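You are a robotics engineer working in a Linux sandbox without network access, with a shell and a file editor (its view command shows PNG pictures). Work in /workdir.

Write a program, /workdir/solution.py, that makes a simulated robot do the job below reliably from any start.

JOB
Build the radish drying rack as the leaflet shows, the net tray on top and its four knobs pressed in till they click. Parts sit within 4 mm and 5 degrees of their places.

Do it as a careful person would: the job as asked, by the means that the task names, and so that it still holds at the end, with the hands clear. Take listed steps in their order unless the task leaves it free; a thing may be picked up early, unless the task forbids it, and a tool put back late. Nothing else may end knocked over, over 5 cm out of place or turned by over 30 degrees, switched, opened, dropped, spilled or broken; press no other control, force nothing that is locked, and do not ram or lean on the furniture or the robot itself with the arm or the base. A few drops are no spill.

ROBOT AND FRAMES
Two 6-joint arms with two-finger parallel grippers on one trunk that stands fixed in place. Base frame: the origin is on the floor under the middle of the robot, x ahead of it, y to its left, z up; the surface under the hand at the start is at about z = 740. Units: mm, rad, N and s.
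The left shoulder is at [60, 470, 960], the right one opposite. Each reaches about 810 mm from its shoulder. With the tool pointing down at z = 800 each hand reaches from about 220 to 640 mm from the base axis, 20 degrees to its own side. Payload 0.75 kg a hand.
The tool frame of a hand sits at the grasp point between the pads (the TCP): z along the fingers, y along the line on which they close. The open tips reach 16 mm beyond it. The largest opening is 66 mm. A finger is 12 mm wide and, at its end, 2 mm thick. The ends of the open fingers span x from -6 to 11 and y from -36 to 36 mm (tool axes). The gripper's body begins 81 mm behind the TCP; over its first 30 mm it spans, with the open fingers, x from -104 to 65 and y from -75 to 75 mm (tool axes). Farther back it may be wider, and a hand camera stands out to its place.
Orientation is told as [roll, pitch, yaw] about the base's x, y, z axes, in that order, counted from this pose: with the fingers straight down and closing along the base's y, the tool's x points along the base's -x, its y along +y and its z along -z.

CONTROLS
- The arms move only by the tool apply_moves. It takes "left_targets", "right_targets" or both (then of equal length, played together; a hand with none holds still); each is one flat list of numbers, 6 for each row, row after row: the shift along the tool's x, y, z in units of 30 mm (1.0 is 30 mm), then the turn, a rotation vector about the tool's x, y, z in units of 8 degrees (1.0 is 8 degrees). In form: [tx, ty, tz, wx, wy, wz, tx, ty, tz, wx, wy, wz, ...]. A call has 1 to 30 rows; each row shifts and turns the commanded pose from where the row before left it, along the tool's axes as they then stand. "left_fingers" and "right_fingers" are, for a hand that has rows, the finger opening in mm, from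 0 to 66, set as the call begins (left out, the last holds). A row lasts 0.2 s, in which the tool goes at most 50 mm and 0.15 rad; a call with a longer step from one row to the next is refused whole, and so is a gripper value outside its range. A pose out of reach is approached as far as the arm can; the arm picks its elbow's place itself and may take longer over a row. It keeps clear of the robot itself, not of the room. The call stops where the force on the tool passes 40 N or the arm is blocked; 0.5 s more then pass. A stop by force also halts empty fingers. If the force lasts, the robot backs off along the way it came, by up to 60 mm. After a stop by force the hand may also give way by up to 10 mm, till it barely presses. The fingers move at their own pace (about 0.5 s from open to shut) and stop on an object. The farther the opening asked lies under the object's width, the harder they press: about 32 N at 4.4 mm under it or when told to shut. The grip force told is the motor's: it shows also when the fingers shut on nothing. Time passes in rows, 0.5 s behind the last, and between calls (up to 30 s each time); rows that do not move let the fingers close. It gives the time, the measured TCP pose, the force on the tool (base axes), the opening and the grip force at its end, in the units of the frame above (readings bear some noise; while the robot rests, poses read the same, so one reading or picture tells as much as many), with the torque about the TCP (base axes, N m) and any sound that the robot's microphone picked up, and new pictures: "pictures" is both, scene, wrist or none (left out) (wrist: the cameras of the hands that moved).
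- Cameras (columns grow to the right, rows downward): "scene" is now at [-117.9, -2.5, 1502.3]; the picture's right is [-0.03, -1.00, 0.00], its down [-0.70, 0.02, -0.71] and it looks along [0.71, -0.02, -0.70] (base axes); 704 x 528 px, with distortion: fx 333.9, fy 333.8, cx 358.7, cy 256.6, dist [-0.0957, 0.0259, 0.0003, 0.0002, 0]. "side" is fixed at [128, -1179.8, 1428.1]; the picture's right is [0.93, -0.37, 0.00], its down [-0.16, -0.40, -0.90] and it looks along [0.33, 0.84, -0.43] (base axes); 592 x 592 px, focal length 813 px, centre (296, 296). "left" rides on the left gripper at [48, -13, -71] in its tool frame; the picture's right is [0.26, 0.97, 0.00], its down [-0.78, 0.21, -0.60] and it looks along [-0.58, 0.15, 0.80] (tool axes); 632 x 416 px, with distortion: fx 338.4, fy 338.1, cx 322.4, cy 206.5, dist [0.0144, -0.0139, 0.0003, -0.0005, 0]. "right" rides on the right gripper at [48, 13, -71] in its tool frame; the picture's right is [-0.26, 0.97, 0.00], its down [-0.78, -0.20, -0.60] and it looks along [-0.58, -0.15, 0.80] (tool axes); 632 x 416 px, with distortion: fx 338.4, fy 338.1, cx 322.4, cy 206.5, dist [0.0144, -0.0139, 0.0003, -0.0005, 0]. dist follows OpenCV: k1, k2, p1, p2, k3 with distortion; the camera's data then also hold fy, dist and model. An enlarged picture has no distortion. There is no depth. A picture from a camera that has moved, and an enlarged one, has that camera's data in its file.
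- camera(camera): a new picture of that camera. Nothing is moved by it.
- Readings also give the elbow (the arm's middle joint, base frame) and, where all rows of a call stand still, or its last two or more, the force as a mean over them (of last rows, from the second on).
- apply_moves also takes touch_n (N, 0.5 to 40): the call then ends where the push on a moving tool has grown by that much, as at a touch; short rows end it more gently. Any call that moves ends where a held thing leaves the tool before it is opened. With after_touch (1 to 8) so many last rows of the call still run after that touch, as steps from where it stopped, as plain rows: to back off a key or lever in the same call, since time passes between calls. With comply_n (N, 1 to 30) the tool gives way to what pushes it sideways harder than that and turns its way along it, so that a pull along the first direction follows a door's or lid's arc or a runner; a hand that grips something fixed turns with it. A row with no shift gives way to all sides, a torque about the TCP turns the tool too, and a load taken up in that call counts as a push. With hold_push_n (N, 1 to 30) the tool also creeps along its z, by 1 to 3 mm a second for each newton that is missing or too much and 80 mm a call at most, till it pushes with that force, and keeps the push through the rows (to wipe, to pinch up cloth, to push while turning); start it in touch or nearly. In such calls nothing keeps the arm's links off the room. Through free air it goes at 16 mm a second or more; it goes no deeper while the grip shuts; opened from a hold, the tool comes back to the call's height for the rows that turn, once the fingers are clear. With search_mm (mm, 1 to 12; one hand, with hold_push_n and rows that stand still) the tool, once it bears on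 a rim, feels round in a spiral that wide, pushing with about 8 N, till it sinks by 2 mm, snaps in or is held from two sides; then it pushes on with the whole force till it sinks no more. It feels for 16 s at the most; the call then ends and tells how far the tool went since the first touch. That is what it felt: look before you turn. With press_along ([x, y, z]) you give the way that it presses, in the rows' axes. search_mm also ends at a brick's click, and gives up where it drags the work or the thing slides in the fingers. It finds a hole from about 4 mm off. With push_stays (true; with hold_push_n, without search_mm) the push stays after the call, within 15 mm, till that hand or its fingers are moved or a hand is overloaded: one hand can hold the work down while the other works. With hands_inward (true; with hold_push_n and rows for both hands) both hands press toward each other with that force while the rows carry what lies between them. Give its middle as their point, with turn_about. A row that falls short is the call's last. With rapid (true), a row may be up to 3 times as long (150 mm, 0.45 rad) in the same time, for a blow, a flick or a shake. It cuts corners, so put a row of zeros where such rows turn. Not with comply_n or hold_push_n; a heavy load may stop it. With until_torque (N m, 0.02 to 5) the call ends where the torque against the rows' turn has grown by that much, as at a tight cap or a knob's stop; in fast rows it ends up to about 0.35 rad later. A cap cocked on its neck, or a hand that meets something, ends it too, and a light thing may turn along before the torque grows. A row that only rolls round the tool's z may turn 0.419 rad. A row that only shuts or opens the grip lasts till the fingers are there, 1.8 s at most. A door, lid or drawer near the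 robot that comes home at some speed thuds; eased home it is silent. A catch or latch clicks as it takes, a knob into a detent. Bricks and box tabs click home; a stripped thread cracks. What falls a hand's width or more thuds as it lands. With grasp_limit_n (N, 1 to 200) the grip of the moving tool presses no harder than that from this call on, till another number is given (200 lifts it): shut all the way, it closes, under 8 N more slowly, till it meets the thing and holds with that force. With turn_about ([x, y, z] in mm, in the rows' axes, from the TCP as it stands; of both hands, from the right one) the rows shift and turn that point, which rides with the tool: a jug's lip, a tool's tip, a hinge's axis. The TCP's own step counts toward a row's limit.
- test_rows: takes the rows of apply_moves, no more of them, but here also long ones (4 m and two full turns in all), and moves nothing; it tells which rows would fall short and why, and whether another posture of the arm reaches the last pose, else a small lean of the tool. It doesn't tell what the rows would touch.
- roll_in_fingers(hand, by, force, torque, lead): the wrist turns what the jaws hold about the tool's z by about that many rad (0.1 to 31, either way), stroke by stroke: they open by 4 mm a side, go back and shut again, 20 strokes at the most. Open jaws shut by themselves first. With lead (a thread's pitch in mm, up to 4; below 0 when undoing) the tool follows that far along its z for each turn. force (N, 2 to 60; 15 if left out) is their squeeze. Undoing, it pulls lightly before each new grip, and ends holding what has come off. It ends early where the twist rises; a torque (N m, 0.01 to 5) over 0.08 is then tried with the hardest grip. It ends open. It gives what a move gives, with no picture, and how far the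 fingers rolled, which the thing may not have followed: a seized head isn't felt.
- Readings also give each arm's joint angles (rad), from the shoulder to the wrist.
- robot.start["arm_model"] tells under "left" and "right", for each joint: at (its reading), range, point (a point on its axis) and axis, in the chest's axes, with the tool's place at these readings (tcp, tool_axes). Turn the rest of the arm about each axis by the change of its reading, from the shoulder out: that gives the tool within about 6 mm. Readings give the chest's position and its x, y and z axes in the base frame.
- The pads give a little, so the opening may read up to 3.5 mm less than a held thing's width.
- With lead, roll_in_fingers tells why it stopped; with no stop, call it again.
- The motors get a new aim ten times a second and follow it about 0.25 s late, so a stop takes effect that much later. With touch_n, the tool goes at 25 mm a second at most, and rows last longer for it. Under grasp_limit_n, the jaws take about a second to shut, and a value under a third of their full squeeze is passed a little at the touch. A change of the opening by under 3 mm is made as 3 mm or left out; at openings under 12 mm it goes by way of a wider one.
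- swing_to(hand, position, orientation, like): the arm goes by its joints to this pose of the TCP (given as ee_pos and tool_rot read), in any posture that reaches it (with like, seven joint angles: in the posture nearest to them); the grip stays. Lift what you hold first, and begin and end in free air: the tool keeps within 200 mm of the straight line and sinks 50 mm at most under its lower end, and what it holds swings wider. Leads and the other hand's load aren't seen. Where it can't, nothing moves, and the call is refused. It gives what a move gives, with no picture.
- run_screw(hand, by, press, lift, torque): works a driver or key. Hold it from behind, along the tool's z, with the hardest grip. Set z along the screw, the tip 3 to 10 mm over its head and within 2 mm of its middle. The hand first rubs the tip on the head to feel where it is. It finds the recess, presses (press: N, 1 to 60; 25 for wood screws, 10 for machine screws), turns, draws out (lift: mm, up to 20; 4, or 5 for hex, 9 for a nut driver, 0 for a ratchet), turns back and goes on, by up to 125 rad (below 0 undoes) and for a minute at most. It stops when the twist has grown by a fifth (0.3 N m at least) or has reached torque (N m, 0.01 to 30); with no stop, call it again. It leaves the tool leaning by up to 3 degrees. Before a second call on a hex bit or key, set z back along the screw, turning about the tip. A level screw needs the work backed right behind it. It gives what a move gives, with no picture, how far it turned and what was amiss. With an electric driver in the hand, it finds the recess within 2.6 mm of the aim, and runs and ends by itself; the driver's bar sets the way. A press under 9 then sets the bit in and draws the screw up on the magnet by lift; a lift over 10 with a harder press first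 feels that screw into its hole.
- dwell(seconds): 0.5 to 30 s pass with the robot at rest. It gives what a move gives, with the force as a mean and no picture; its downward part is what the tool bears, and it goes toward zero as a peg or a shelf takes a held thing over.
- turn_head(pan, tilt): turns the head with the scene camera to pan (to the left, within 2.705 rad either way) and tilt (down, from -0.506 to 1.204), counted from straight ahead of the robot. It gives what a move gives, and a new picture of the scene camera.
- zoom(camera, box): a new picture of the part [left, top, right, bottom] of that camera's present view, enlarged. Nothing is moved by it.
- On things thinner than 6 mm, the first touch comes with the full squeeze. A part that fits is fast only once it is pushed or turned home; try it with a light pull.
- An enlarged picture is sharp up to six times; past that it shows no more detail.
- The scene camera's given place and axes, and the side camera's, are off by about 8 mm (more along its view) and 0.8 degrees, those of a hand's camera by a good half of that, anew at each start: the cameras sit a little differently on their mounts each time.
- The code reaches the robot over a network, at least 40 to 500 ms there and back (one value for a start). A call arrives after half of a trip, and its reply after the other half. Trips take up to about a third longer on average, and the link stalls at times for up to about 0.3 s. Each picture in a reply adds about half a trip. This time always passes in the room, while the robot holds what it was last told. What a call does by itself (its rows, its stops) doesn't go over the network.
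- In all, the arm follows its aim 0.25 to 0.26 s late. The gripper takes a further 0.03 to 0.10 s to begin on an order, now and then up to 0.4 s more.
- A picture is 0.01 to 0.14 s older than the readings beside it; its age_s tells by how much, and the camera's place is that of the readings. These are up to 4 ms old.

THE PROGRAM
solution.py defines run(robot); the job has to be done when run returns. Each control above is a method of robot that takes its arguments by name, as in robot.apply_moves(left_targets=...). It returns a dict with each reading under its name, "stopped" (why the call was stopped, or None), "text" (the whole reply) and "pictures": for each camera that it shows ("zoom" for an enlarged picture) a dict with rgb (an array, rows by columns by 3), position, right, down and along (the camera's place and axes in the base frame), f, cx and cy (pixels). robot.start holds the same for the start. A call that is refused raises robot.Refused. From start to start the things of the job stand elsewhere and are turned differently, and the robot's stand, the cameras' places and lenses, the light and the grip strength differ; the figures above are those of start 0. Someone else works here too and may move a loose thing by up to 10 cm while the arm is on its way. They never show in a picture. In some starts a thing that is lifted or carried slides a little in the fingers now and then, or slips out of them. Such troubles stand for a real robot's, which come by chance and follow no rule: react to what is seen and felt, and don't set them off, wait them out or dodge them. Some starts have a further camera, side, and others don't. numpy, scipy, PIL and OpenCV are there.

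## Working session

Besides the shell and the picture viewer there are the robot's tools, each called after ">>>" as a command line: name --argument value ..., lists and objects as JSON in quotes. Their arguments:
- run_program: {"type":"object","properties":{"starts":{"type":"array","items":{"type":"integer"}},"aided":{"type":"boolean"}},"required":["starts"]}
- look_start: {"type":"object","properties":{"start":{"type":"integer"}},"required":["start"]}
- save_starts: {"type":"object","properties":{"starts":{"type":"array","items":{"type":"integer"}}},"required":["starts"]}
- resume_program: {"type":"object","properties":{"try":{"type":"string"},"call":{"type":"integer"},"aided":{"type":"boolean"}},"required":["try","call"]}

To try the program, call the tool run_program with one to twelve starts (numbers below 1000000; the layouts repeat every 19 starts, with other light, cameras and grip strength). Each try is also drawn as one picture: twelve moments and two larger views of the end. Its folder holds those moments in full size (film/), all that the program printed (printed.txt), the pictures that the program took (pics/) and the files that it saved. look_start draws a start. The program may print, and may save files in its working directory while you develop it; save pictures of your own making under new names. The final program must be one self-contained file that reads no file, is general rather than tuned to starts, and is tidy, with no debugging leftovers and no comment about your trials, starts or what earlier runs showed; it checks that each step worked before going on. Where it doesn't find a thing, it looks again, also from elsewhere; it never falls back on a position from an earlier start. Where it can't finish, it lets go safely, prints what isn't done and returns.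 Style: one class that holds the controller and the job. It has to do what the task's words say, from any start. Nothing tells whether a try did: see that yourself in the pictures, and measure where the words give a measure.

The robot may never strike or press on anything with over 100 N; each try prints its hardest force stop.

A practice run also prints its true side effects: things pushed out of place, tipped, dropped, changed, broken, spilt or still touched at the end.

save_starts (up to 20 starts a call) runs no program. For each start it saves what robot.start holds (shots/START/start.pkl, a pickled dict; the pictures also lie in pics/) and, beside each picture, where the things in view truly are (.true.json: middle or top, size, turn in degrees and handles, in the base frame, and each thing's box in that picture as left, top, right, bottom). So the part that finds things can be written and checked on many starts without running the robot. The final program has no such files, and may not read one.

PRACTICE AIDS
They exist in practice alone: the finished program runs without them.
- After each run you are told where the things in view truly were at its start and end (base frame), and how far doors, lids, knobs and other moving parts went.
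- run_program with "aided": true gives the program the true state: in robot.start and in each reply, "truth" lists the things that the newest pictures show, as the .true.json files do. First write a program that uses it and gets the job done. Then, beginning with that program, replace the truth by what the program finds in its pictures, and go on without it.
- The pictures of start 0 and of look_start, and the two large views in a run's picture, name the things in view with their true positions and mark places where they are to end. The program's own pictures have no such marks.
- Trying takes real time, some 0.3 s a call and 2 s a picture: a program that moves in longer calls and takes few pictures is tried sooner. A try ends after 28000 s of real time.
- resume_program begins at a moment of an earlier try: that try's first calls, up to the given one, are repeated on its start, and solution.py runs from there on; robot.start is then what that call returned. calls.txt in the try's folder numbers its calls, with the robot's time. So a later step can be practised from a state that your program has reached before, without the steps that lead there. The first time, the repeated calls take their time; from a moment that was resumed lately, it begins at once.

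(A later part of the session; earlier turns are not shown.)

```bash
cd /workdir && sed -n 262,302p src/h_job.py; cat src/c_vision.py; cat dev/w.py
```

```text
            if share > 0.7 and count > 60:
                arm.sightings.append((arm.q, arm.hand.T, left[0] + spread(0.5, 0.12)))
                learn_errors(arm)
            arm.hand.T = hand_pose(arm, arm.q)

    def calibrate(self):
        """Calibrates the head, then each arm over its nearest tray; again if that was moved meanwhile."""
        self.park(*self.arms)
        self.calibrate_head()
        self.survey()
        arms = self.arms
        for _ in range(3):
            trays = [min(of_kind(self.things, *TRAYS), key=lambda t: np.linalg.norm(place_of(t) - arm.shoulder))
                     for arm in arms]
            for arm, tray in zip(arms, trays):
                self.make_way(arm)
                self.calibrate_arm(arm, tray)
            self.survey()
            arms = [arm for arm, tray in zip(arms, trays) if len(arm.sightings) < 4
                    or np.linalg.norm(place_of(of_kind(self.things, tray.kind)[0]) - place_of(tray)) > 3]
            if not arms:
                self.calibrated = True
                return self.search_closely()
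        raise RuntimeError(f"the {arms[0].name} arm could not be calibrated")

    def check_hold(self, arm, view):
        """Sees how the load sits in the fingers; it may have slid or turned between them."""
        thing, hold, results = arm.held, arm.held.T, []
        for handicap, doubt in ((0, thing.doubt), (0.05, FRESH_HOLD), (0.1, spread((7, 1.5, 7), (2, 12, 2)))):
            thing.parent, thing.T = frame(np.eye(4), arm.hand), hold
            groups, left = fit([view], self.things + arm.fingers, [(thing.parent, doubt)], wanted=[thing])
            attach(thing, arm.hand)
            results.append((agreement(groups)[0] - handicap, thing.T, left[0] + spread(0.2, 0.2)))
        _, thing.T, thing.doubt = max(results, key=lambda result: result[0])

    def look(self, arm, target, play=1.0):
        """Corrects from fresh pictures where the hand, its load and a target are; play scales the target's own doubt."""
        views = [self.hand_view(arm)]
        if arm.held:
            self.check_hold(arm, views[0])
        if target is None:
# ---------------------------------------------------------------- pictures

TINT = np.array([[1 / 6, 1 / 6, 1 / 6], [1, -1, 0], [0, 1, -1]], np.float32)


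def tint(rgb):
    """Log brightness and two log colour ratios: steps in these hardly depend on the light."""
    return np.log(np.asarray(rgb, np.float32) + 8) @ TINT.T


def make_view(picture, camera):
    """A picture without distortion, with its lens, taken from the node camera."""
    f, cx, cy = picture["f"], picture["cx"] - 0.5, picture["cy"] - 0.5
    rgb = np.ascontiguousarray(picture["rgb"])
    lens = np.array([[f, 0, cx], [0, f, cy], [0, 0, 1]])
    if picture.get("dist") is not None:
        raw = np.array([[f, 0, cx], [0, picture.get("fy", f), cy], [0, 0, 1]])
        rgb = cv2.undistort(rgb, raw, np.asarray(picture["dist"], float), None, lens)
    rgb = cv2.GaussianBlur(rgb.astype(np.float32), (0, 0), 0.6)
    return SimpleNamespace(rgb=rgb, f=f, centre=np.array([cx, cy]), camera=camera,
                           size=np.array(rgb.shape[1::-1]))


def stitch(tiles):
    """One picture from enlarged pictures of the same camera."""
    f = max(tile["f"] for tile in tiles)
    spans = [(np.array([(0, 0), tile["rgb"].shape[1::-1]]) - (tile["cx"], tile["cy"])) * f / tile["f"] for tile in tiles]
    low, high = np.min(spans, (0, 1)), np.max(spans, (0, 1))
    size = (high - low).astype(int)
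    rgb = np.zeros((size[1], size[0], 3), np.uint8)
    for tile, (corner, _) in zip(tiles, spans):
        scale = f / tile["f"]
        warp = np.c_[scale * np.eye(2), corner - low + (scale - 1) / 2]
        cv2.warpAffine(np.ascontiguousarray(tile["rgb"]), warp, tuple(size), rgb, borderMode=cv2.BORDER_TRANSPARENT)
    return {"rgb": rgb, "f": f, "cx": -low[0], "cy": -low[1]}


def camera_pose(picture):
    axes = np.column_stack([picture["right"], picture["down"], picture["along"]])
    return pose(picture["position"], Rotation.from_matrix(axes).as_matrix())


def project(view, points):
    """Pixels of points in the base frame; what lies behind the camera falls far outside."""
    local = carry(inverse(world(view.camera)), points)
    pixels = view.centre + view.f * local[..., :2] / np.maximum(local[..., 2:], 1e-3)
    return np.where(local[..., 2:] > 5, pixels, -1e4)


def sight_rays(view, pixels):
    local = np.c_[(pixels - view.centre) / view.f, np.ones(len(pixels))]
    return unit(local @ world(view.camera)[:3, :3].T)


def inside(view, pixels, margin=3):
    return np.all((pixels > margin) & (pixels < view.size - 1 - margin), axis=-1)


def sample(image, pixels):
    """Values of an image at a two-dimensional array of pixels."""
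    return cv2.remap(image, pixels.astype(np.float32), None, cv2.INTER_LINEAR,
                     borderMode=cv2.BORDER_REPLICATE)


def visible_edges(view, things, wanted, pitch=6):
    """For each wanted thing, the edge points that should show in a view and the step across each."""
    eye = place_of(view.camera)
    found = []
    for thing in wanted:
        T = world(thing)
        points, tangents = outline(thing.shape, carry(inverse(T), eye), pitch / view.f)
        pixels = project(view, carry(T, points))
        keep = inside(view, pixels)
        if keep.any():
            along = unit(project(view, carry(T, (points + 0.1 * tangents)[keep])) - pixels[keep])
            found.append((thing, points[keep], pixels[keep], along[:, ::-1] * (1, -1),
                          np.linalg.norm(carry(T, points[keep]) - eye, axis=1)))
    if not found:
        return []
    pixels, across, distance = (np.concatenate([f[k] for f in found]) for k in (2, 3, 4))
    clear = cast(things, eye, sight_rays(view, pixels))[0] > distance - 1.0
    rays = sight_rays(view, np.concatenate([pixels[clear] + k * across[clear] for k in (-1.6, 1.6, -0.4, 0.4)]))
    reach, material, normal, owner = cast(things, eye, rays)
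    material[(owner < 0) & (np.abs(eye + reach[:, None] * rays)[:, :2].max(1) > 900)] = ROOM
    looks = tint(COLOURS[material] * (0.62 + 0.38 * normal[:, 2:].clip(0, 1))).reshape(4, -1, 3)
    steps = np.zeros((len(pixels), 3), np.float32)
    step = looks[1] - looks[0]
    alone = np.linalg.norm(looks[3] - looks[2] - step, axis=1) < 0.1 + 0.25 * np.linalg.norm(step, axis=1)
    plain = (material.reshape(4, -1)[0] == BAMBOO) & (material.reshape(4, -1)[1] == BAMBOO)
    steps[clear] = step * (alone & ~plain)[:, None]
    groups, first = [], 0
    for thing, points, _, normals, _ in found:
        step = steps[first:first + len(points)]
        first += len(points)
        keep = np.linalg.norm(step, axis=1) > 0.16
        trust = np.ones_like(step)  # where the colours differ clearly, brightness counts little
        trust[:, 0] = np.interp(np.linalg.norm(step[:, 1:], axis=1), (0.25, 0.45), (1, 0.2))
        if keep.any():
            groups.append(SimpleNamespace(view=view, thing=thing, points=points[keep], across=normals[keep],
                                          step=(step * trust)[keep], trust=trust[keep, None]))
    return groups


def edge_pixels(group):
    return project(group.view, carry(world(group.thing), group.points))


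def find_edges(group, reach):
    """Looks across each edge for its step, up to reach pixels off; sets where, and how surely."""
    pixels, count = edge_pixels(group), len(group.points)
    offsets = np.arange(-reach - 3, reach + 4)
    along = group.across[:, None, ::-1] * (1, -1)
    line = pixels[:, None] + offsets[:, None] * group.across[:, None]
    profile = sum(sample(group.view.rgb, line + k * along) for k in (-1.5, 0, 1.5)) / 3
    looks, size = tint(profile), np.linalg.norm(group.step, axis=1)[:, None]
    change = group.trust * (looks[:, 4:] + looks[:, 3:-1] - looks[:, 1:-3] - looks[:, :-4]) / 2
    match = np.einsum("nsc,nc->ns", change, group.step) / size
    score = match * (match / np.maximum(np.linalg.norm(change, axis=2), 1e-6)).clip(0) ** 2 / size
    peak = (score[:, 1:-1] >= score[:, :-2]) & (score[:, 1:-1] >= score[:, 2:])
    score = np.minimum(score[:, 1:-1] * peak, 0.7) / 0.7
    best = (score * (1 - 0.5 * np.abs(offsets[3:-3]) / (reach + 1))).argmax(1)
    every = np.arange(count)
    window = profile[every[:, None], best[:, None] + np.arange(7)]
    slope = np.einsum("nsc,nc->ns", np.diff(window, axis=1), window[:, 5] - window[:, 1])
    slope = (slope - 0.3 * slope[:, 1:5].max(1, keepdims=True)).clip(0) * (0, 1, 1, 1, 1, 0)
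    offset = offsets[best + 3] + slope @ (np.arange(6) - 2.5) / np.maximum(slope.sum(1), 1e-6)
    group.found = pixels + offset[:, None] * group.across
    group.weight = np.where(score[every, best] > 0.25, score[every, best], 0) * inside(group.view, group.found)


def edge_motion(group, nodes):
    """How the edge pixels move with a small twist of each node: points x 2 x 6 per node."""
    camera = world(group.view.camera)
    points = carry(world(group.thing), group.points)
    x, y, z = carry(inverse(camera), points).T
    lens = np.stack([np.c_[1 / z, 0 * z, -x / z ** 2], np.c_[0 * z, 1 / z, -y / z ** 2]], 1)
    lens = group.view.f * lens @ camera[:3, :3].T
    motion = np.zeros((len(points), 2, 6 * len(nodes)))
    for k, node in enumerate(nodes):
        sign = (node in lineage(group.thing)) - (node in lineage(group.view.camera))
        if sign:
            T = world(node)
            shift = sign * lens @ T[:3, :3]
            motion[:, :, 6 * k:6 * k + 3] = shift
            motion[:, :, 6 * k + 3:6 * k + 6] = np.cross(carry(inverse(T), points)[:, None], shift)
    return motion


def edge_gaps(group):
    return np.einsum("nc,nc->n", group.found - edge_pixels(group), group.across)


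def likely_steps(groups, nodes, sigma, count=3):
    """Searches the nodes' doubt for the twists that lay the most edges on steps in the pictures."""
    skip = max(1, sum(len(g.points) for g in groups) // 250)
    motion = np.concatenate([edge_motion(g, nodes)[::skip] for g in groups]) * sigma
    _, strength, ways = np.linalg.svd(motion.reshape(-1, len(sigma)), full_matrices=False)
    strength = strength[:3] / np.sqrt(len(motion))
    if strength[0] < 2:
        return [np.zeros(len(sigma))]
    cell = max(2.5, (np.prod(np.maximum(5 * strength, 2.5)) / 6000) ** (1 / 3))
    axes = [np.arange(-int(2.6 * s / cell), int(2.6 * s / cell) + 1) * cell / max(s, 1e-6) for s in strength]
    grid = np.array(list(itertools.product(*axes)))
    grid = grid[np.linalg.norm(grid, axis=1) < 3.0]
    shifts = np.einsum("nck,gk->ngc", motion @ ways[:3].T, grid)
    score, first, blurred = np.zeros(len(grid)), 0, {}
    for g in groups:
        if id(g.view) not in blurred:
            blurred[id(g.view)] = tint(cv2.GaussianBlur(g.view.rgb, (0, 0), cell / 2.5))
        pixels, step, across = edge_pixels(g)[::skip], g.step[::skip], g.across[::skip, None]
        at = pixels[:, None] + shifts[first:first + len(pixels)]
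        first += len(pixels)
        looks = blurred[id(g.view)]
        change = g.trust[::skip] * (sample(looks, at + cell * across) - sample(looks, at - cell * across))
        size = np.linalg.norm(step, axis=1)[:, None]
        match = np.einsum("ngc,nc->ng", change, step) / size
        score += ((match / np.maximum(0.6 * size, np.linalg.norm(change, axis=2))).clip(0) ** 2).sum(0)
    score *= 1 - 0.02 * (grid ** 2).sum(1)
    steps = []
    while len(steps) < count and score.max() > 0:
        best = score.argmax()
        steps.append(grid[best] @ ways[:3] * sigma)
        apart = np.linalg.norm((grid - grid[best]) * strength, axis=1) > 3 * cell
        score = score * apart * (score > 0.75 * score[best])
    return steps or [np.zeros(len(sigma))]


def refine(groups, nodes, priors, sigma, reaches):
    """Draws the nodes' poses onto the edges found, with ever shorter reach."""
    information = np.eye(len(sigma))
    for reach in reaches:
        for group in groups:
            find_edges(group, reach)
        slopes = np.concatenate([np.einsum("nck,nc->nk", edge_motion(g, nodes), g.across) for g in groups])
        slopes *= sigma
        sure = np.concatenate([g.weight for g in groups])
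        gaps = np.concatenate([edge_gaps(g) for g in groups])
        off = np.concatenate([untwist(inverse(prior) @ n.T) for n, prior in zip(nodes, priors)]) / sigma
        step = np.zeros(len(sigma))
        for scale in (0.6, 0.4, 0.3, 0.3):
            weight = sure / (1 + ((gaps - slopes @ step) / (scale * reach)) ** 2) ** 2 / (1 + reach / 2) ** 2
            information = slopes.T @ (weight[:, None] * slopes) + np.eye(len(sigma))
            step = np.linalg.solve(information, slopes.T @ (weight * gaps) - off)
        for k, node in enumerate(nodes):
            node.T = node.T @ twist((step * sigma)[6 * k:6 * k + 6])
    return np.sqrt(np.diag(np.linalg.inv(information))) * sigma


def agreement(groups, things=None, within=1.3):
    """The share of these things' (or all) edge points that lie on edges found, and their number."""
    good = [(g.weight > 0) & (np.abs(edge_gaps(g)) < within) for g in groups if things is None or g.thing in things]
    good = np.concatenate(good + [np.zeros(0, bool)])
    return (good.mean() if len(good) else 0.0), len(good)


def fit(views, things, free, wanted=None, search=True):
    """Moves the free nodes, pairs of node and spread, till the wanted things lie on the pictures.

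    Gives the edges with what was found for them, and the doubt that is left for each node.
    """
    nodes, sigma = [node for node, _ in free], np.concatenate([s for _, s in free])
    priors = [node.T for node in nodes]

    def edges(pitch):
        return [g for v in views for g in visible_edges(v, things, things if wanted is None else wanted, pitch)]

    groups = edges(10)
    if not groups:
        return [], sigma.reshape(-1, 6)
    results = []
    for step in likely_steps(groups, nodes, sigma) if search else [0 * sigma]:
        for k, node in enumerate(nodes):
            node.T = priors[k] @ twist(step[6 * k:6 * k + 6])
        refine(groups, nodes, priors, sigma, (10, 7, 4, 3))
        results.append((agreement(groups)[0], [node.T for node in nodes]))
    for node, T in zip(nodes, max(results, key=lambda result: result[0])[1]):
        node.T = T
    groups = edges(6)
    if not groups:
        return [], sigma.reshape(-1, 6)
    return groups, refine(groups, nodes, priors, sigma, (5, 3, 2, 2)).reshape(-1, 6)


_fit=fit;LAST={}
def fit(views,things,free,wanted=None,search=True):
    g,l=_fit(views,things,free,wanted,search);LAST.update(views=views,groups=g,left=l);return g,l
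def _n(s): return f'[{len(s.robot.log)-1} {s.robot.t:.0f}s]'
def _pic(s,tag):
    for k,v in enumerate(LAST.get('views',[])):
        cv2.imwrite(f'fit_{len(s.robot.log)-1:04d}_{tag.replace(" ","_")}{k or ""}.jpg',draw(v,LAST['groups'],1.5 if v.size[0]<800 else 1)[...,::-1],[1,80])
def _r(v): return ' '.join(f'{x:.1f}' for x in v)
class X(RackBuilder):
    def advance(s):
        try: return super().advance()
        except (RuntimeError,s.robot.Refused) as e:
            tb=traceback.extract_tb(e.__traceback__)
            say(_n(s),'!!!',e,'<','<'.join(f.name for f in tb[::-1][:7]));s.errs=getattr(s,'errs',[])+[f'{len(s.robot.log)-1}:{e}'];raise
    def read(s,r):
        super().read(r)
        if r.get('heard') and hasattr(s.robot,'log'): say(_n(s),'HEARD',r['heard'])
    def survey(s):
        try: super().survey()
        finally:
            say(_n(s),'survey',str({k:s.missing(k) for k in COUNTS if s.missing(k)}),'; '.join(f'{t.kind} {place_of(t)[0]:.0f},{place_of(t)[1]:.0f},{place_of(t)[2]-740:.0f}' for t in s.things if t.parent is None),'built',len(family(s.things,of_kind(s.things,TRAYS[0])[0])) if s.things else 0)
    def calibrate_arm(s,arm,tray):
        super().calibrate_arm(arm,tray)
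        res=[deg(untwist(inverse(modelled_pose(arm,q,arm.errors))@T)) for q,T,_ in arm.sightings]
        say(_n(s),'calibrated',arm.name,len(res),'res',_r(np.abs(res).max(0)) if res else '','err',_r(np.degrees(arm.errors[:6])),'|',_r(deg(arm.errors[6:12])))
    def check_hold(s,arm,view):
        t=arm.held;h=t.T
        try: super().check_hold(arm,view)
        finally: s._h=f' hold {_r(deg(untwist(t.T@inverse(h))))} a={agreement(LAST["groups"])[0]:.2f}/{agreement(LAST["groups"])[1]}'
    def look(s,arm,target,play=1.0):
        H=arm.hand.T;W=world(target) if target else None;s._h=''
        try: super().look(arm,target,play)
        finally:
            g=LAST['groups'];rel=''
            if target:
                d=carry(inverse(arm.hand.T),place_of(target))-carry(inverse(H),W[:3,3])
                rel=f'{target.kind} rel {_r(arm.hand.T[:3,:3]@d)} moved {_r(place_of(target)-W[:3,3])} a={agreement(g,[target])[0]:.2f}/{agreement(g,[target])[1]} all={agreement(g)[0]:.2f}/{agreement(g)[1]}'
            say(_n(s),'  look',arm.name[0],rel,s._h);_pic(s,target.kind if target else 'hold')
    def move(s,plan,seat,goal):
        if plan.cost<np.inf: say(_n(s),'MOVE',plan.thing.kind,_r(place_of(plan.thing)),'->',_r(world(frame(goal,seat))[:3,3]),plan.arm.name,f'cost {plan.cost:.1f} tilt-in-hand {angle_between(plan.hold[:3,2],-UP):.0f}')
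        super().move(plan,seat,goal)
    def set_base(s,b):
        say(_n(s),'BASE',_r(place_of(b)),f'{np.degrees(bearing(b.T[:,0])):.0f}')
        try: super().set_base(b)
        finally: say(_n(s),'  site',_r(s.site[:3,3]),f'{np.degrees(bearing(s.site[:,0])):.0f}','got',_r(place_of(b)),f'{np.degrees(bearing(world(b)[:,0])):.0f}')
    def put_back(s,arm):
        say(_n(s),'PUT BACK',arm.held.kind);super().put_back(arm)
    def lift(s,arm,point,by):
        n=len(s.robot.log);p=carry(arm.hand.T,point);super().lift(arm,point,by)
        say(_n(s),f'    lift n={len(s.robot.log)-n}',_r(carry(arm.hand.T,point)-p),'F',_r(arm.force))
    def set_fingers(s,arm,o):
        super().set_fingers(arm,o)
        if not o: say(_n(s),'  grip',f'{arm.width:.1f}')
    def settle(s,arm,point,goal,*a):
        n=len(s.robot.log);r=super().settle(arm,point,goal,*a)
        say(_n(s),f'    settle z={goal[2]-740:.1f} n={len(s.robot.log)-n} off',_r(carry(arm.hand.T,point)-goal),'F',_r(arm.force));return r
    def glide(s,arm,point,goal,heights,slant):
        n=len(s.robot.log);e0=carry(arm.hand.T,point)-goal;r=super().glide(arm,point,goal,heights,slant)
        say(_n(s),f'    glide n={len(s.robot.log)-n} from',_r(e0),'to',_r(r),'F',_r(arm.force));return r
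    def truly(s,thing):
        if not s.robot.truth: return ''
        p=carry(world(thing),(29 if thing.kind=='post' else 4 if thing.kind=='knob' else 16)*UP)
        c=[t for t in s.robot.truth if thing.kind in t['name']]
        if not c: return ''
        t=min(c,key=lambda t:np.linalg.norm(t['centre']-p))
        return f"t{t['tilt']} z{t['centre'][2]:.0f} sway "+''.join(str(min(9,u['tilt'])) for u in s.robot.truth if 'post' in u['name'] and u is not t and np.linalg.norm(u['centre'][:2]-s.site[:2,3])<140 and u['centre'][2]>795)
    def bear(s,arm,f):
        p=place_of(arm.hand);a=s.truly(arm.held);super().bear(arm,f)
        say(_n(s),'    bear',arm.held.kind,'went',_r(place_of(arm.hand)-p),'F',_r(arm.force),a,'->',s.truly(arm.held))
    def stroke(s,arm,T):
        p=place_of(arm.hand);r=super().stroke(arm,T);lv=inverse(arm.held.T)[2,3]*UP
        s.pre=f"{r} went {_r(place_of(arm.hand)-p)} off {_r(carry(world(arm.held),lv)-carry(T,lv))} F {_r(arm.force)} -> {s.truly(arm.held)}"
        say(_n(s),'    STROKE',s.pre);return r
    def square_up(s,arm,T,tol):
        n=len(s.robot.log);super().square_up(arm,T,tol)
        say(_n(s),f'    square n={len(s.robot.log)-n} off',_r(np.degrees(rotation_vector(T[:3,:3]@arm.hand.T[:3,:3].T))))
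    def lower(s,arm,seat,goal,lean):
        r=super().lower(arm,seat,goal,lean);say(_n(s),'  lower',bool(r),_r(deg(untwist(inverse(world(frame(goal,seat)))@world(arm.held)))));return r
    def leave(s,arm,seat,goal):
        t=arm.held;super().leave(arm,seat,goal)
        if seat: say(_n(s),'  left','OK' if t.parent is seat else 'NOT SEATED',_r(carry(inverse(world(seat)),place_of(t))),f'tilt {angle_between(world(t)[:3,2],world(seat)[:3,2]):.1f}')
    def press(s,k):
        say(_n(s),'PRESS',_r(place_of(k)),f'z0={k.T[2,3]:.1f}')
        try: super().press(k)
        finally: say(_n(s),'  pressed',f'F {max(r[a.name+"_ft_force"][2] for _,_,r in s.robot.log[-9:] if "t" in r and "left_ft_force" in r for a in s.arms):.1f}')
def run(robot):
    rb=Log(robot);x=X(rb);t0=time.process_time()
    try: x.work()
    except Exception: say(traceback.format_exc());print(traceback.format_exc())
    finally:
        print(f'{len(rb.log)} calls {rb.t:.0f}s cpu {time.process_time()-t0:.0f}',*getattr(x,'errs',[]),sep=' | ')
        for _,_,r in rb.log[1:]:
            for p in r.get('pictures',{}).values(): p['rgb']=cv2.imencode('.png',p['rgb'])[1]
        rb.save()
```

```bash
cd /workdir && diff src2/h_job.py src/h_job.py; cat my/g1.py my/t5.py my/w2.py; ls runs | tail -8
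```

```text
16c16,17
< LEANS = {"post": 0.9, "knob": 2.0} | dict.fromkeys(TRAYS, 1.5)  # degrees; let go leaning more, a part may jump out
---
> LEAD = 0.4  # a hand that meets resistance strays outward, so it aims this much short
> LEANS = {"post": 1.3, "knob": 2.0} | dict.fromkeys(TRAYS, 1.5)  # degrees; let go leaning more, a part may jump out
221c222,223
<             lacking = [kind for kind in TRAYS + ["board"] if len(of_kind(things + held, kind)) < COUNTS[kind]]
---
>             wanted = TRAYS + ["board"] * (self.step < 4)
>             lacking = [kind for kind in wanted if len(of_kind(things + held, kind)) < COUNTS[kind]]
354c356
<         limit = TOUCH - WEIGHTS[arm.held.kind]
---
>         limit = RESISTANCE if arm.held.kind == "knob" and heights[0] < 12 else TOUCH - WEIGHTS[arm.held.kind]
360c362
<                 self.slide(arm, point, here + aside - drop * UP, 12, 0.5, CAUTION * (1 if slant else 10))
---
>                 self.slide(arm, point, here + aside - drop * UP, 12, 0.5, CAUTION * (1 if slant > 0.3 else 3))
380,381c382,384
<         def ends(height):
<             return carry(thing.T, foot(thing)), carry(target(height), foot(thing))
---
>         def glide(heights, slant):
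>             inward = LEAD * unit((arm.shoulder - place_of(arm.hand)) * (1, 1, 0))
>             return self.glide(arm, carry(thing.T, foot(thing)), carry(target(0), foot(thing)) + inward, heights, slant)
386c389
<         self.settle(arm, *ends(HOVER), 4.0, 2)
---
>         self.settle(arm, carry(thing.T, foot(thing)), carry(target(HOVER), foot(thing)), 4.0, 2)
388d390
<         self.slide(arm, *ends(20), 4)
390c392
<             self.glide(arm, *ends(0), (15, 10, 6, 3, 1, -1, -3), 0.4)
---
>             glide((20, 15, 10, 6, 3, 1, -1, -3), 0.4)
392,398d393
<         self.glide(arm, *ends(0), (18, 16.5), 0.6)
<         self.look(arm, seat)
<         if not in_line(self.glide(arm, *ends(0), (15.5, 14.3, 13), 0.6), 0.75 * lean):
<             return False
<         miss = self.glide(arm, *ends(0), (10.5, 8, 5.3), 0)
<         if not in_line(miss, 1.3 * lean) or miss[2] > 7:
<             return False
401c396,398
<         if self.glide(arm, *ends(0), (2.6, 0.5), 0)[2] > 2.3 and thing.kind != "post":
---
>         glide((20, 18, 16.5), 0.8)
>         self.look(arm, seat)
>         if not in_line(glide((15.5, 14.3, 13), 0.6), lean):
403c400
<         self.bear(arm, SLIDING if thing.kind == "post" else WEIGHTS[thing.kind] + 0.5)
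---
>         miss = glide((11, 9, 7, 5), 0.25)
405c402,405
<             self.stroke(arm)
---
>             return self.stroke(arm, target(0))
>         if miss[2] > 9 or glide((2.6, 0.5, 0.5), 0.1)[2] > 2.3:
>             return False
>         self.bear(arm, WEIGHTS[thing.kind] + 0.5)
408,413c408,420
<     def stroke(self, arm):
<         """Slides a light grip down a post that stands in its socket, which seats it and sets it upright."""
<         points, grip = self.points(arm.held), carry(arm.held.T, 35 * UP)
<         for length in (13, 9, 6, 3):
<             lowest = self.reach(arm, shifted(arm.hand.T, -(length + 3) * UP))
<             if clearance(arm, lowest, points, opening_for(arm.held)) > 2:
---
>     def stroke(self, arm, T):
>         """Slides a light grip down a post, which seats it and sets it upright at T; tells whether it was in its socket."""
>         post, points = arm.held, self.points(arm.held)
>         self.look(arm, None)
>         if place_of(post)[2] > T[2, 3] + 7.5:
>             return False
>         level = inverse(post.T)[2, 3] * UP
>         grip, goal = carry(post.T, level), carry(T, level)
>         self.glide(arm, grip, goal, (2.6, 0.5), 0.25)
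>         self.bear(arm, SLIDING)
>         for depth in (5, 9, 13):
>             lowest = self.reach(arm, shifted(arm.hand.T, goal - carry(arm.hand.T, grip) - (depth + 3) * UP))
>             if depth > 5 and clearance(arm, lowest, points, opening_for(post)) < 2:
415c422,423
<         self.slide(arm, grip, carry(arm.hand.T, grip) - length * UP, 1.5, 0.5, 10 * CAUTION)
---
>             self.slide(arm, grip, goal - depth * UP, 1.5, 0.5, 3 * CAUTION)
>         return True
421a430
>             self.set_fingers(arm, 0)
import sys,glob,re,collections
import numpy as np
for D in sorted(glob.glob(f'/workdir/runs/{sys.argv[1]}*')):
    kind=None;C=collections.Counter();L=open(D+'/dbg.txt').read().splitlines()
    for i,l in enumerate(L):
        m=re.search(r'MOVE (post|knob|\w+ tray)',l)
        if m: kind=m.group(1).split()[-1]
        if ' lower ' in l:
            v=np.array(l.split()[4:10],float);ok='True' in l
            why='ok' if ok else ('tilt' if np.hypot(v[3],v[4])>dict(post=.9,knob=2,tray=1.5)[kind] else 'side')+('@13' if v[2]>11.4 else '@in')
            C[kind+' '+why]+=1
    print(D[-8:],dict(sorted(C.items())))
import pickle,sys,glob
import numpy as np
D=glob.glob(f'/workdir/runs/{sys.argv[1]}*')[0];L=pickle.load(open(D+'/log.pkl','rb'))
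a,b=int(sys.argv[2]),int(sys.argv[3]);last=None
for i in range(a,b+1):
    n,k,r=L[i];T=r.get('truth')
    if not T: continue
    row=[f"{t['name'][-4:]} {t['centre'][0]:.0f},{t['centre'][1]:.0f},{t['centre'][2]:.0f} t{t['tilt']} y{t['yaw']:.0f}" if 'yaw' in t else str(t) for t in T if 'post' in t['name'] or 'slat' in t['name'] or 'drip' in t['name']]
    ch=[x for x in row if not last or x not in last]
    print(i,r.get('t'),{kk:v for kk,v in k.items() if 'targets' not in kk},r.get('heard') or '',' | '.join(ch));last=row
import sys;sys.path.insert(0,'/workdir/dev')
from jl import *
np.set_printoptions(precision=1,suppress=True,linewidth=220,floatmode='fixed')
d,h,a,b=sys.argv[1],sys.argv[2],int(sys.argv[3]),int(sys.argv[4])
L=joint_log(d,h);p=None
base=np.zeros(6)
for x in L:
    if a<=x.n<=b:
        R=forward(x.q)[:3,:3];c=about_z(-x.q[0])
        f=lambda v,s='%5.1f':' '.join(s%u for u in v)
        print(x.n,str(x.k.get(h+'_fingers',''))[:4].ljust(4),'F(r,t,z)',f(c@x.W[:3]),'M(r,t,z)',f(c@x.W[3:],'%4.0f'),'| aim-q',f(1000*(x.aim-x.q)),'| dq',f(1000*(x.q-p.q)) if p else '',x.r.get('heard') or '')
    p=x
064_start88
065_start88
066_start88
067_start88
068_start88
068_start89
068_start91
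068_start93
```

```bash
cd /workdir && for d in runs/068*; do echo == $d; grep -E "MOVE post|bear post|STROKE|HEARD thud|left (OK|NOT)" $d/dbg.txt | grep -A3 "MOVE post" | cut -c1-170 | head -70; done
```

```text
== runs/068_start88
[97 271s] MOVE post 447.2 211.5 756.0 -> 574.4 96.3 772.0 left cost 1.1 tilt-in-hand 18
[128 318s]     bear post went -2.3 1.9 -8.1 F 2.8 -2.6 2.1 t0 z801 sway  -> t3 z801 sway 
[131 323s]     STROKE True went 0.4 -0.6 -15.2 off 1.9 -1.8 -8.3 F -3.1 1.8 2.0 -> t3 z801 sway 
[140 335s] MOVE post 495.7 210.3 756.0 -> 572.5 102.4 772.0 left cost 1.2 tilt-in-hand 18
[182 397s]     bear post went -1.2 1.7 -7.5 F 2.6 -1.6 2.8 t1 z801 sway  -> t1 z801 sway 
[185 401s]     STROKE True went 0.3 0.6 -17.1 off 0.6 -0.2 -11.6 F -3.8 2.0 2.3 -> t0 z801 sway 
[188 405s]   left OK 110.0 -68.0 32.0 tilt 1.0
[188 405s] MOVE post 543.9 209.8 756.0 -> 440.0 135.8 772.0 left cost 0.8 tilt-in-hand 18
[219 440s]     bear post went -0.3 0.6 -2.7 F 2.5 -1.4 2.6 t1 z801 sway 0 -> t0 z801 sway 0
[222 444s]     STROKE True went -0.0 0.3 -18.2 off -0.3 -0.0 -13.1 F 0.6 0.0 3.5 -> t0 z801 sway 0
[225 448s]   left OK 109.8 68.3 32.2 tilt 0.4
[225 448s] MOVE post 484.0 -164.5 756.0 -> 519.1 -109.8 772.0 right cost 0.9 tilt-in-hand 18
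[255 491s]     bear post went 0.1 0.2 -2.9 F 0.6 0.7 3.7 t0 z801 sway 00 -> t0 z801 sway 00
[258 495s]     STROKE True went -0.1 -0.7 -19.3 off -1.3 -0.2 -14.3 F -0.8 -0.2 3.7 -> t0 z801 sway 00
[261 498s]   left OK -109.9 -67.6 32.5 tilt 0.4
[261 498s] MOVE post 530.8 -177.3 756.0 -> 387.4 -78.1 772.0 right cost 1.3 tilt-in-hand 26
[300 544s]     bear post went 0.9 0.1 -1.5 F 0.5 0.0 3.7 t1 z802 sway 000 -> t2 z801 sway 000
[303 549s]     STROKE True went -0.3 -0.5 -20.1 off -0.4 -0.4 -13.8 F -0.8 -0.6 3.9 -> t0 z801 sway 000
[306 552s]   left OK -110.1 67.9 32.1 tilt 0.7
--
[360 652s] MOVE post 589.0 208.5 756.0 -> 572.2 102.5 862.0 left cost 1.1 tilt-in-hand 26
[390 690s]     bear post went -0.4 0.2 -8.5 F 1.0 -1.6 0.9 t2 z894 sway 0000 -> t0 z891 sway 0000
[393 694s]     STROKE True went 1.3 -0.8 -16.3 off 0.7 -0.1 -11.8 F 0.9 -0.5 1.7 -> t0 z891 sway 0000
[396 698s]   left OK 109.9 -68.2 32.0 tilt 0.4
[396 698s] MOVE post 577.5 -191.4 756.0 -> 439.6 136.0 862.1 right cost 4.6 tilt-in-hand 50
[429 749s]     bear post went 0.4 1.2 -2.7 F 0.7 1.5 3.0 t2 z892 sway 00000 -> t4 z892 sway 00000
[432 752s]     STROKE True went -1.2 -0.6 -20.0 off -1.6 -1.5 -13.5 F -1.2 -1.2 1.4 -> t0 z891 sway 00000
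[435 756s]   left OK 109.8 68.3 32.5 tilt 0.3
[435 756s] MOVE post 624.1 -204.2 756.0 -> 520.1 -110.9 861.9 right cost 1.0 tilt-in-hand 26
[465 794s]     bear post went -0.5 -0.8 -5.0 F 2.0 1.5 2.7 t1 z892 sway 000000 -> t1 z891 sway 000000
[468 798s]     STROKE True went 0.0 0.2 -18.3 off 0.3 0.2 -13.4 F -0.7 0.2 3.5 -> t0 z891 sway 000000
[471 802s]   left OK -109.8 -68.0 32.0 tilt 0.4
== runs/068_start89
[163 461s] MOVE post 397.7 418.1 756.0 -> 508.9 299.4 772.0 left cost 1.0 tilt-in-hand 10
[197 526s]     bear post went 0.1 0.3 -1.2 F 2.0 -0.4 4.0 t0 z801 sway  -> t0 z801 sway 
[200 531s]     STROKE True went 1.8 -0.1 -16.8 off 0.1 0.3 -12.5 F -0.1 0.5 3.8 -> t0 z801 sway 
[203 536s]   left OK -110.2 67.8 32.4 tilt 0.6
[203 536s] MOVE post 445.1 421.2 756.0 -> 371.4 300.0 772.0 left cost 1.0 tilt-in-hand 10
[232 581s]     bear post went -0.1 -0.1 -0.6 F 0.7 0.1 4.0 t0 z801 sway 0 -> t0 z801 sway 0
[235 586s]     STROKE True went -0.1 0.1 -18.6 off -0.3 0.1 -13.5 F -0.1 -0.8 3.5 -> t0 z801 sway 0
[238 591s]   left OK -110.2 -68.3 32.3 tilt 0.3
[238 591s] MOVE post 419.1 3.7 756.0 -> 508.8 81.8 772.0 left cost 1.1 tilt-in-hand 18
[270 641s]     bear post went 0.7 -0.9 -2.4 F -0.5 0.8 2.6 t1 z802 sway 00 -> t3 z801 sway 00
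[273 646s]     STROKE True went -0.2 -0.2 -17.6 off 0.4 -1.2 -12.5 F -4.7 3.5 2.2 -> t3 z801 sway 00
[281 660s] MOVE post 467.6 4.1 756.0 -> 509.3 79.5 772.0 left cost 1.3 tilt-in-hand 26
[301 710s] MOVE post 530.0 829.8 1007.2 -> 509.3 79.5 772.0 left cost 1.6 tilt-in-hand 12
[314 746s] MOVE post 492.6 745.6 1024.0 -> 373.3 79.1 772.0 left cost 1.6 tilt-in-hand 1
[337 794s]     bear post went 0.8 -1.2 -1.5 F -0.8 0.6 2.6 t3 z801 sway 00 -> t0 z801 sway 00
[340 799s]     STROKE True went 0.8 -1.8 -16.7 off -0.3 0.3 -12.4 F -0.4 -0.1 4.4 -> t0 z801 sway 00
[343 804s]   left OK 109.9 -67.9 32.3 tilt 0.3
[343 804s] MOVE post 580.0 27.1 749.5 -> 310.0 260.0 749.5 left cost 5.3 tilt-in-hand 57
[350 820s] MOVE post 580.0 27.2 749.5 -> 310.0 260.0 749.5 left cost 4.8 tilt-in-hand 57
[357 848s] MOVE post 515.8 3.7 756.0 -> 509.3 79.5 772.0 left cost 1.9 tilt-in-hand 26
[389 912s]     bear post went -1.2 1.8 -6.4 F 2.3 -1.9 3.0 t1 z802 sway 000 -> t1 z801 sway 000
[392 917s]     STROKE True went 1.1 -1.3 -16.6 off 1.2 -2.0 -10.2 F -2.1 0.9 2.7 -> t2 z801 sway 000
[393 918s] HEARD thud, thud, thud
[413 984s] MOVE post 458.9 177.4 757.5 -> 310.0 160.0 749.5 left cost 0.8 tilt-in-hand 90
[441 1034s] MOVE post 642.5 286.6 749.5 -> 390.0 700.0 749.5 left cost 3.3 tilt-in-hand 123
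[470 1087s] MOVE post 389.3 694.6 749.5 -> 506.3 305.9 772.0 left cost 2.1 tilt-in-hand 57
[501 1181s] MOVE post 254.1 160.1 749.5 -> 310.0 160.0 749.5 left cost 1.6 tilt-in-hand 102
[529 1239s] MOVE post 326.1 701.8 749.5 -> 506.3 305.9 772.0 left cost 1.8 tilt-in-hand 57
[580 1337s]     bear post went 0.8 0.0 -2.3 F -2.2 0.4 3.0 t178 z801 sway  -> t179 z801 sway 
[583 1342s]     STROKE True went -0.1 0.6 -18.1 off -0.2 -0.0 -12.4 F 1.8 -0.9 2.2 -> t180 z801 sway 
[586 1347s]   left OK -110.5 67.8 32.5 tilt 0.4
[586 1347s] MOVE post 494.5 420.3 756.0 -> 370.9 302.7 772.0 left cost 1.0 tilt-in-hand 10
[621 1403s]     bear post went 0.4 -0.2 -0.4 F 0.3 -0.6 3.7 t1 z801 sway 9 -> t1 z801 sway 9
[624 1408s]     STROKE True went 1.5 -0.4 -18.1 off 0.3 0.3 -13.3 F 0.7 -0.7 2.3 -> t0 z801 sway 9
[627 1413s]   left OK -110.1 -68.1 32.4 tilt 0.3
[627 1413s] MOVE post 516.3 3.2 756.0 -> 512.4 87.9 772.0 left cost 1.6 tilt-in-hand 26
[637 1447s] MOVE post 250.7 159.1 749.5 -> 310.0 160.0 749.5 left cost 1.7 tilt-in-hand 102
[666 1505s] MOVE post 516.3 3.2 756.0 -> 513.7 85.7 772.0 left cost 1.6 tilt-in-hand 26
[688 1579s] MOVE post 251.5 158.8 749.5 -> 310.0 160.0 749.5 left cost 1.7 tilt-in-hand 102
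[720 1642s] MOVE post 516.3 3.2 756.0 -> 513.7 85.7 772.0 left cost 1.6 tilt-in-hand 26
[731 1681s] MOVE post 253.1 157.3 749.5 -> 310.0 160.0 749.5 left cost 1.6 tilt-in-hand 102
[762 1742s] MOVE post 516.3 3.3 756.0 -> 513.7 85.7 772.0 left cost 1.6 tilt-in-hand 26
[773 1780s] MOVE post 253.2 157.5 749.5 -> 310.0 160.0 749.5 left cost 1.6 tilt-in-hand 102
[803 1840s] MOVE post 516.3 3.3 756.0 -> 513.7 85.7 772.0 left cost 1.6 tilt-in-hand 26
[825 1914s] MOVE post 252.6 160.0 749.5 -> 310.0 160.0 749.5 left cost 1.6 tilt-in-hand 102
[853 1973s] MOVE post 516.3 3.2 756.0 -> 513.7 85.7 772.0 left cost 1.6 tilt-in-hand 26
[875 2046s] MOVE post 253.7 157.3 749.5 -> 310.0 160.0 749.5 left cost 1.6 tilt-in-hand 102
[904 2106s] MOVE post 516.3 3.2 756.0 -> 513.7 85.7 772.0 left cost 1.6 tilt-in-hand 26
[926 2180s] MOVE post 253.0 157.8 749.5 -> 310.0 160.0 749.5 left cost 1.6 tilt-in-hand 102
[958 2243s] MOVE post 516.3 3.2 756.0 -> 513.7 85.7 772.0 left cost 1.6 tilt-in-hand 26
[969 2281s] MOVE post 252.5 157.5 749.5 -> 310.0 160.0 749.5 left cost 1.7 tilt-in-hand 102
[996 2337s] MOVE post 516.3 3.2 756.0 -> 513.7 85.7 772.0 left cost 1.6 tilt-in-hand 26
[1007 2375s] MOVE post 251.6 158.6 749.5 -> 310.0 160.0 749.5 left cost 1.7 tilt-in-hand 102
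[1039 2438s] MOVE post 516.3 3.2 756.0 -> 513.7 85.7 772.0 left cost 1.6 tilt-in-hand 26
[1050 2476s] MOVE post 251.6 158.5 749.5 -> 310.0 160.0 749.5 left cost 1.7 tilt-in-hand 102
[1078 2533s] MOVE post 516.3 3.2 756.0 -> 513.7 85.7 772.0 left cost 1.6 tilt-in-hand 26
[1100 2606s] MOVE post 251.6 158.7 749.5 -> 310.0 160.0 749.5 left cost 1.7 tilt-in-hand 102
[1129 2665s] MOVE post 516.3 3.2 756.0 -> 513.7 85.7 772.0 left cost 1.6 tilt-in-hand 26
[1151 2738s] MOVE post 251.8 158.5 749.5 -> 310.0 160.0 749.5 left cost 1.7 tilt-in-hand 102
[1181 2799s] MOVE post 516.3 3.2 756.0 -> 513.7 85.7 772.0 left cost 1.6 tilt-in-hand 26
[1203 2872s] MOVE post 251.8 158.6 749.5 -> 310.0 160.0 749.5 left cost 1.7 tilt-in-hand 102
[1234 2934s] MOVE post 516.3 3.2 756.0 -> 513.7 85.7 772.0 left cost 1.6 tilt-in-hand 26
[1245 2971s] MOVE post 251.8 157.0 749.5 -> 310.0 160.0 749.5 left cost 1.7 tilt-in-hand 102
[1276 3032s] MOVE post 516.3 3.2 756.0 -> 513.7 85.7 772.0 left cost 1.6 tilt-in-hand 26
[1298 3105s] MOVE post 254.0 156.0 749.5 -> 310.0 160.0 749.5 left cost 1.6 tilt-in-hand 102
[1328 3166s] MOVE post 516.3 3.2 756.0 -> 513.7 85.7 772.0 left cost 1.6 tilt-in-hand 26
[1350 3239s] MOVE post 252.7 157.9 749.5 -> 310.0 160.0 749.5 left cost 1.6 tilt-in-hand 102
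[1381 3301s] MOVE post 516.3 3.2 756.0 -> 513.7 85.7 772.0 left cost 1.6 tilt-in-hand 26
[1403 3373s] MOVE post 252.9 155.8 749.5 -> 310.0 160.0 749.5 left cost 1.6 tilt-in-hand 102
[1431 3432s] MOVE post 516.3 3.2 756.0 -> 513.7 85.7 772.0 left cost 1.6 tilt-in-hand 26
== runs/068_start91
[147 399s] MOVE post 490.0 94.0 756.0 -> 516.3 46.8 772.0 left cost 1.1 tilt-in-hand 18
[202 469s]     bear post went -0.8 0.8 -9.5 F 2.9 -3.0 1.8 t0 z801 sway  -> t0 z801 sway 
[205 473s]     STROKE True went 0.7 -0.3 -16.3 off 0.3 0.2 -10.4 F 3.2 -2.0 2.6 -> t1 z801 sway 
[208 477s]   left OK -109.8 68.6 32.1 tilt 0.4
[208 477s] MOVE post 537.6 99.6 756.0 -> 385.1 10.6 772.0 left cost 1.9 tilt-in-hand 26
[239 515s]     bear post went 1.1 -0.9 -1.3 F 0.1 -0.6 3.8 t2 z801 sway 0 -> t0 z801 sway 0
[242 519s]     STROKE True went 0.0 -0.2 -16.7 off -0.8 0.9 -12.6 F -0.5 0.1 3.1 -> t0 z801 sway 0
[245 523s]   left OK -110.0 -68.2 31.9 tilt 0.9
[245 523s] MOVE post 409.8 -265.2 756.0 -> 576.4 -163.5 772.0 right cost 1.1 tilt-in-hand 18
[277 572s]     bear post went -0.6 -0.1 -4.1 F 2.6 1.5 2.5 t2 z802 sway 00 -> t1 z801 sway 00
[280 576s]     STROKE True went 2.2 1.4 -17.5 off 1.1 0.5 -12.5 F 1.8 0.6 2.9 -> t0 z801 sway 00
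[283 579s]   left OK 110.0 68.7 31.9 tilt 0.1
[283 579s] MOVE post 457.1 -267.7 756.0 -> 444.4 -201.3 772.0 right cost 1.0 tilt-in-hand 10
[314 615s]     bear post went 0.6 -0.2 -1.0 F 0.4 1.0 3.5 t2 z802 sway 000 -> t1 z801 sway 000
[317 620s]     STROKE True went 0.6 -0.2 -16.6 off -0.7 -0.5 -13.3 F 0.9 -0.4 3.8 -> t0 z801 sway 000
[320 624s]   left OK 110.1 -68.4 32.1 tilt 0.3
== runs/068_start93
[121 313s] MOVE post 462.6 133.3 756.0 -> 512.7 58.0 772.0 left cost 1.0 tilt-in-hand 18
[155 360s]     bear post went -0.7 1.2 -6.2 F 1.1 -1.3 3.0 t1 z802 sway  -> t2 z801 sway 
[158 364s]     STROKE True went 1.1 -0.7 -19.6 off 0.1 -0.8 -12.9 F 1.8 -2.1 1.7 -> t1 z801 sway 
[161 368s]   left OK -110.0 68.3 31.8 tilt 0.6
[161 368s] MOVE post 510.9 135.1 756.0 -> 376.3 61.9 772.0 left cost 0.9 tilt-in-hand 18
[192 403s]     bear post went -0.6 -0.2 -1.9 F -0.8 -0.4 3.0 t2 z801 sway 0 -> t1 z801 sway 0
[195 407s]     STROKE True went 0.2 -1.4 -16.8 off 0.3 0.2 -12.1 F -1.7 3.0 2.0 -> t0 z801 sway 0
[198 411s]   left OK -109.9 -67.9 32.3 tilt 0.6
[198 411s] MOVE post 491.3 -229.4 756.0 -> 507.9 -160.6 772.0 right cost 0.8 tilt-in-hand 18
[230 455s]     bear post went -0.7 -0.1 -2.4 F 0.3 -0.7 3.9 t1 z802 sway 00 -> t1 z801 sway 00
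[233 458s]     STROKE True went -0.3 -0.3 -17.2 off -0.5 -0.4 -12.4 F -0.6 0.6 3.6 -> t0 z801 sway 00
[236 462s]   left OK 110.0 67.8 32.1 tilt 0.4
[236 462s] MOVE post 539.6 -228.4 756.0 -> 372.1 -158.9 772.0 right cost 1.0 tilt-in-hand 18
[267 498s]     bear post went 0.1 0.3 -1.5 F 1.0 2.5 3.3 t1 z801 sway 000 -> t1 z801 sway 000
[270 502s]     STROKE True went 0.6 0.2 -16.9 off 0.1 -0.4 -12.3 F -2.1 -1.2 1.5 -> t0 z801 sway 000
[273 506s]   left OK 109.8 -67.5 31.7 tilt 1.0
--
[320 579s] MOVE post 558.9 135.1 756.0 -> 512.9 58.2 862.0 left cost 1.2 tilt-in-hand 26
[350 626s]     bear post went -0.5 0.2 -6.7 F 1.6 -1.1 2.1 t2 z892 sway 0000 -> t1 z891 sway 0000
[353 629s]     STROKE True went 0.9 -1.6 -17.3 off 0.8 -0.9 -12.5 F 2.2 -2.1 2.2 -> t0 z891 sway 0000
[356 633s]   left OK -109.7 68.1 31.7 tilt 0.5
[356 633s] MOVE post 607.1 136.4 756.0 -> 376.5 61.9 862.0 left cost 1.1 tilt-in-hand 26
[387 673s]     bear post went -0.3 0.4 -3.0 F -0.4 -1.0 2.4 t0 z891 sway 00000 -> t0 z891 sway 00000
[390 676s]     STROKE True went 0.2 0.6 -18.6 off 0.4 0.3 -13.6 F -0.9 -1.3 2.0 -> t0 z891 sway 00000
[393 680s]   left OK -110.5 -67.9 32.1 tilt 1.3
[393 680s] MOVE post 586.6 -227.5 756.0 -> 507.5 -160.7 862.1 right cost 1.0 tilt-in-hand 18
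[427 727s]     bear post went -0.6 -0.9 -5.6 F 1.7 1.0 2.8 t1 z891 sway 000000 -> t0 z891 sway 000000
[430 731s]     STROKE True went -0.1 0.0 -17.2 off 0.2 0.0 -12.3 F 0.8 0.0 2.6 -> t0 z891 sway 000000
[433 735s]   left OK 109.7 68.1 31.9 tilt 0.3
[433 735s] MOVE post 634.9 -226.7 756.0 -> 371.8 -158.8 861.7 right cost 1.0 tilt-in-hand 18
[465 775s]     bear post went -1.1 -1.0 -3.9 F -0.9 0.1 0.5 t0 z891 sway 0000000 -> t1 z891 sway 0000000
[468 779s]     STROKE True went 0.3 0.3 -17.9 off 0.2 -0.0 -12.8 F -1.6 -1.2 2.0 -> t0 z891 sway 0000000
[512 846s]   left OK -0.2 0.1 89.7 tilt 0.2
```

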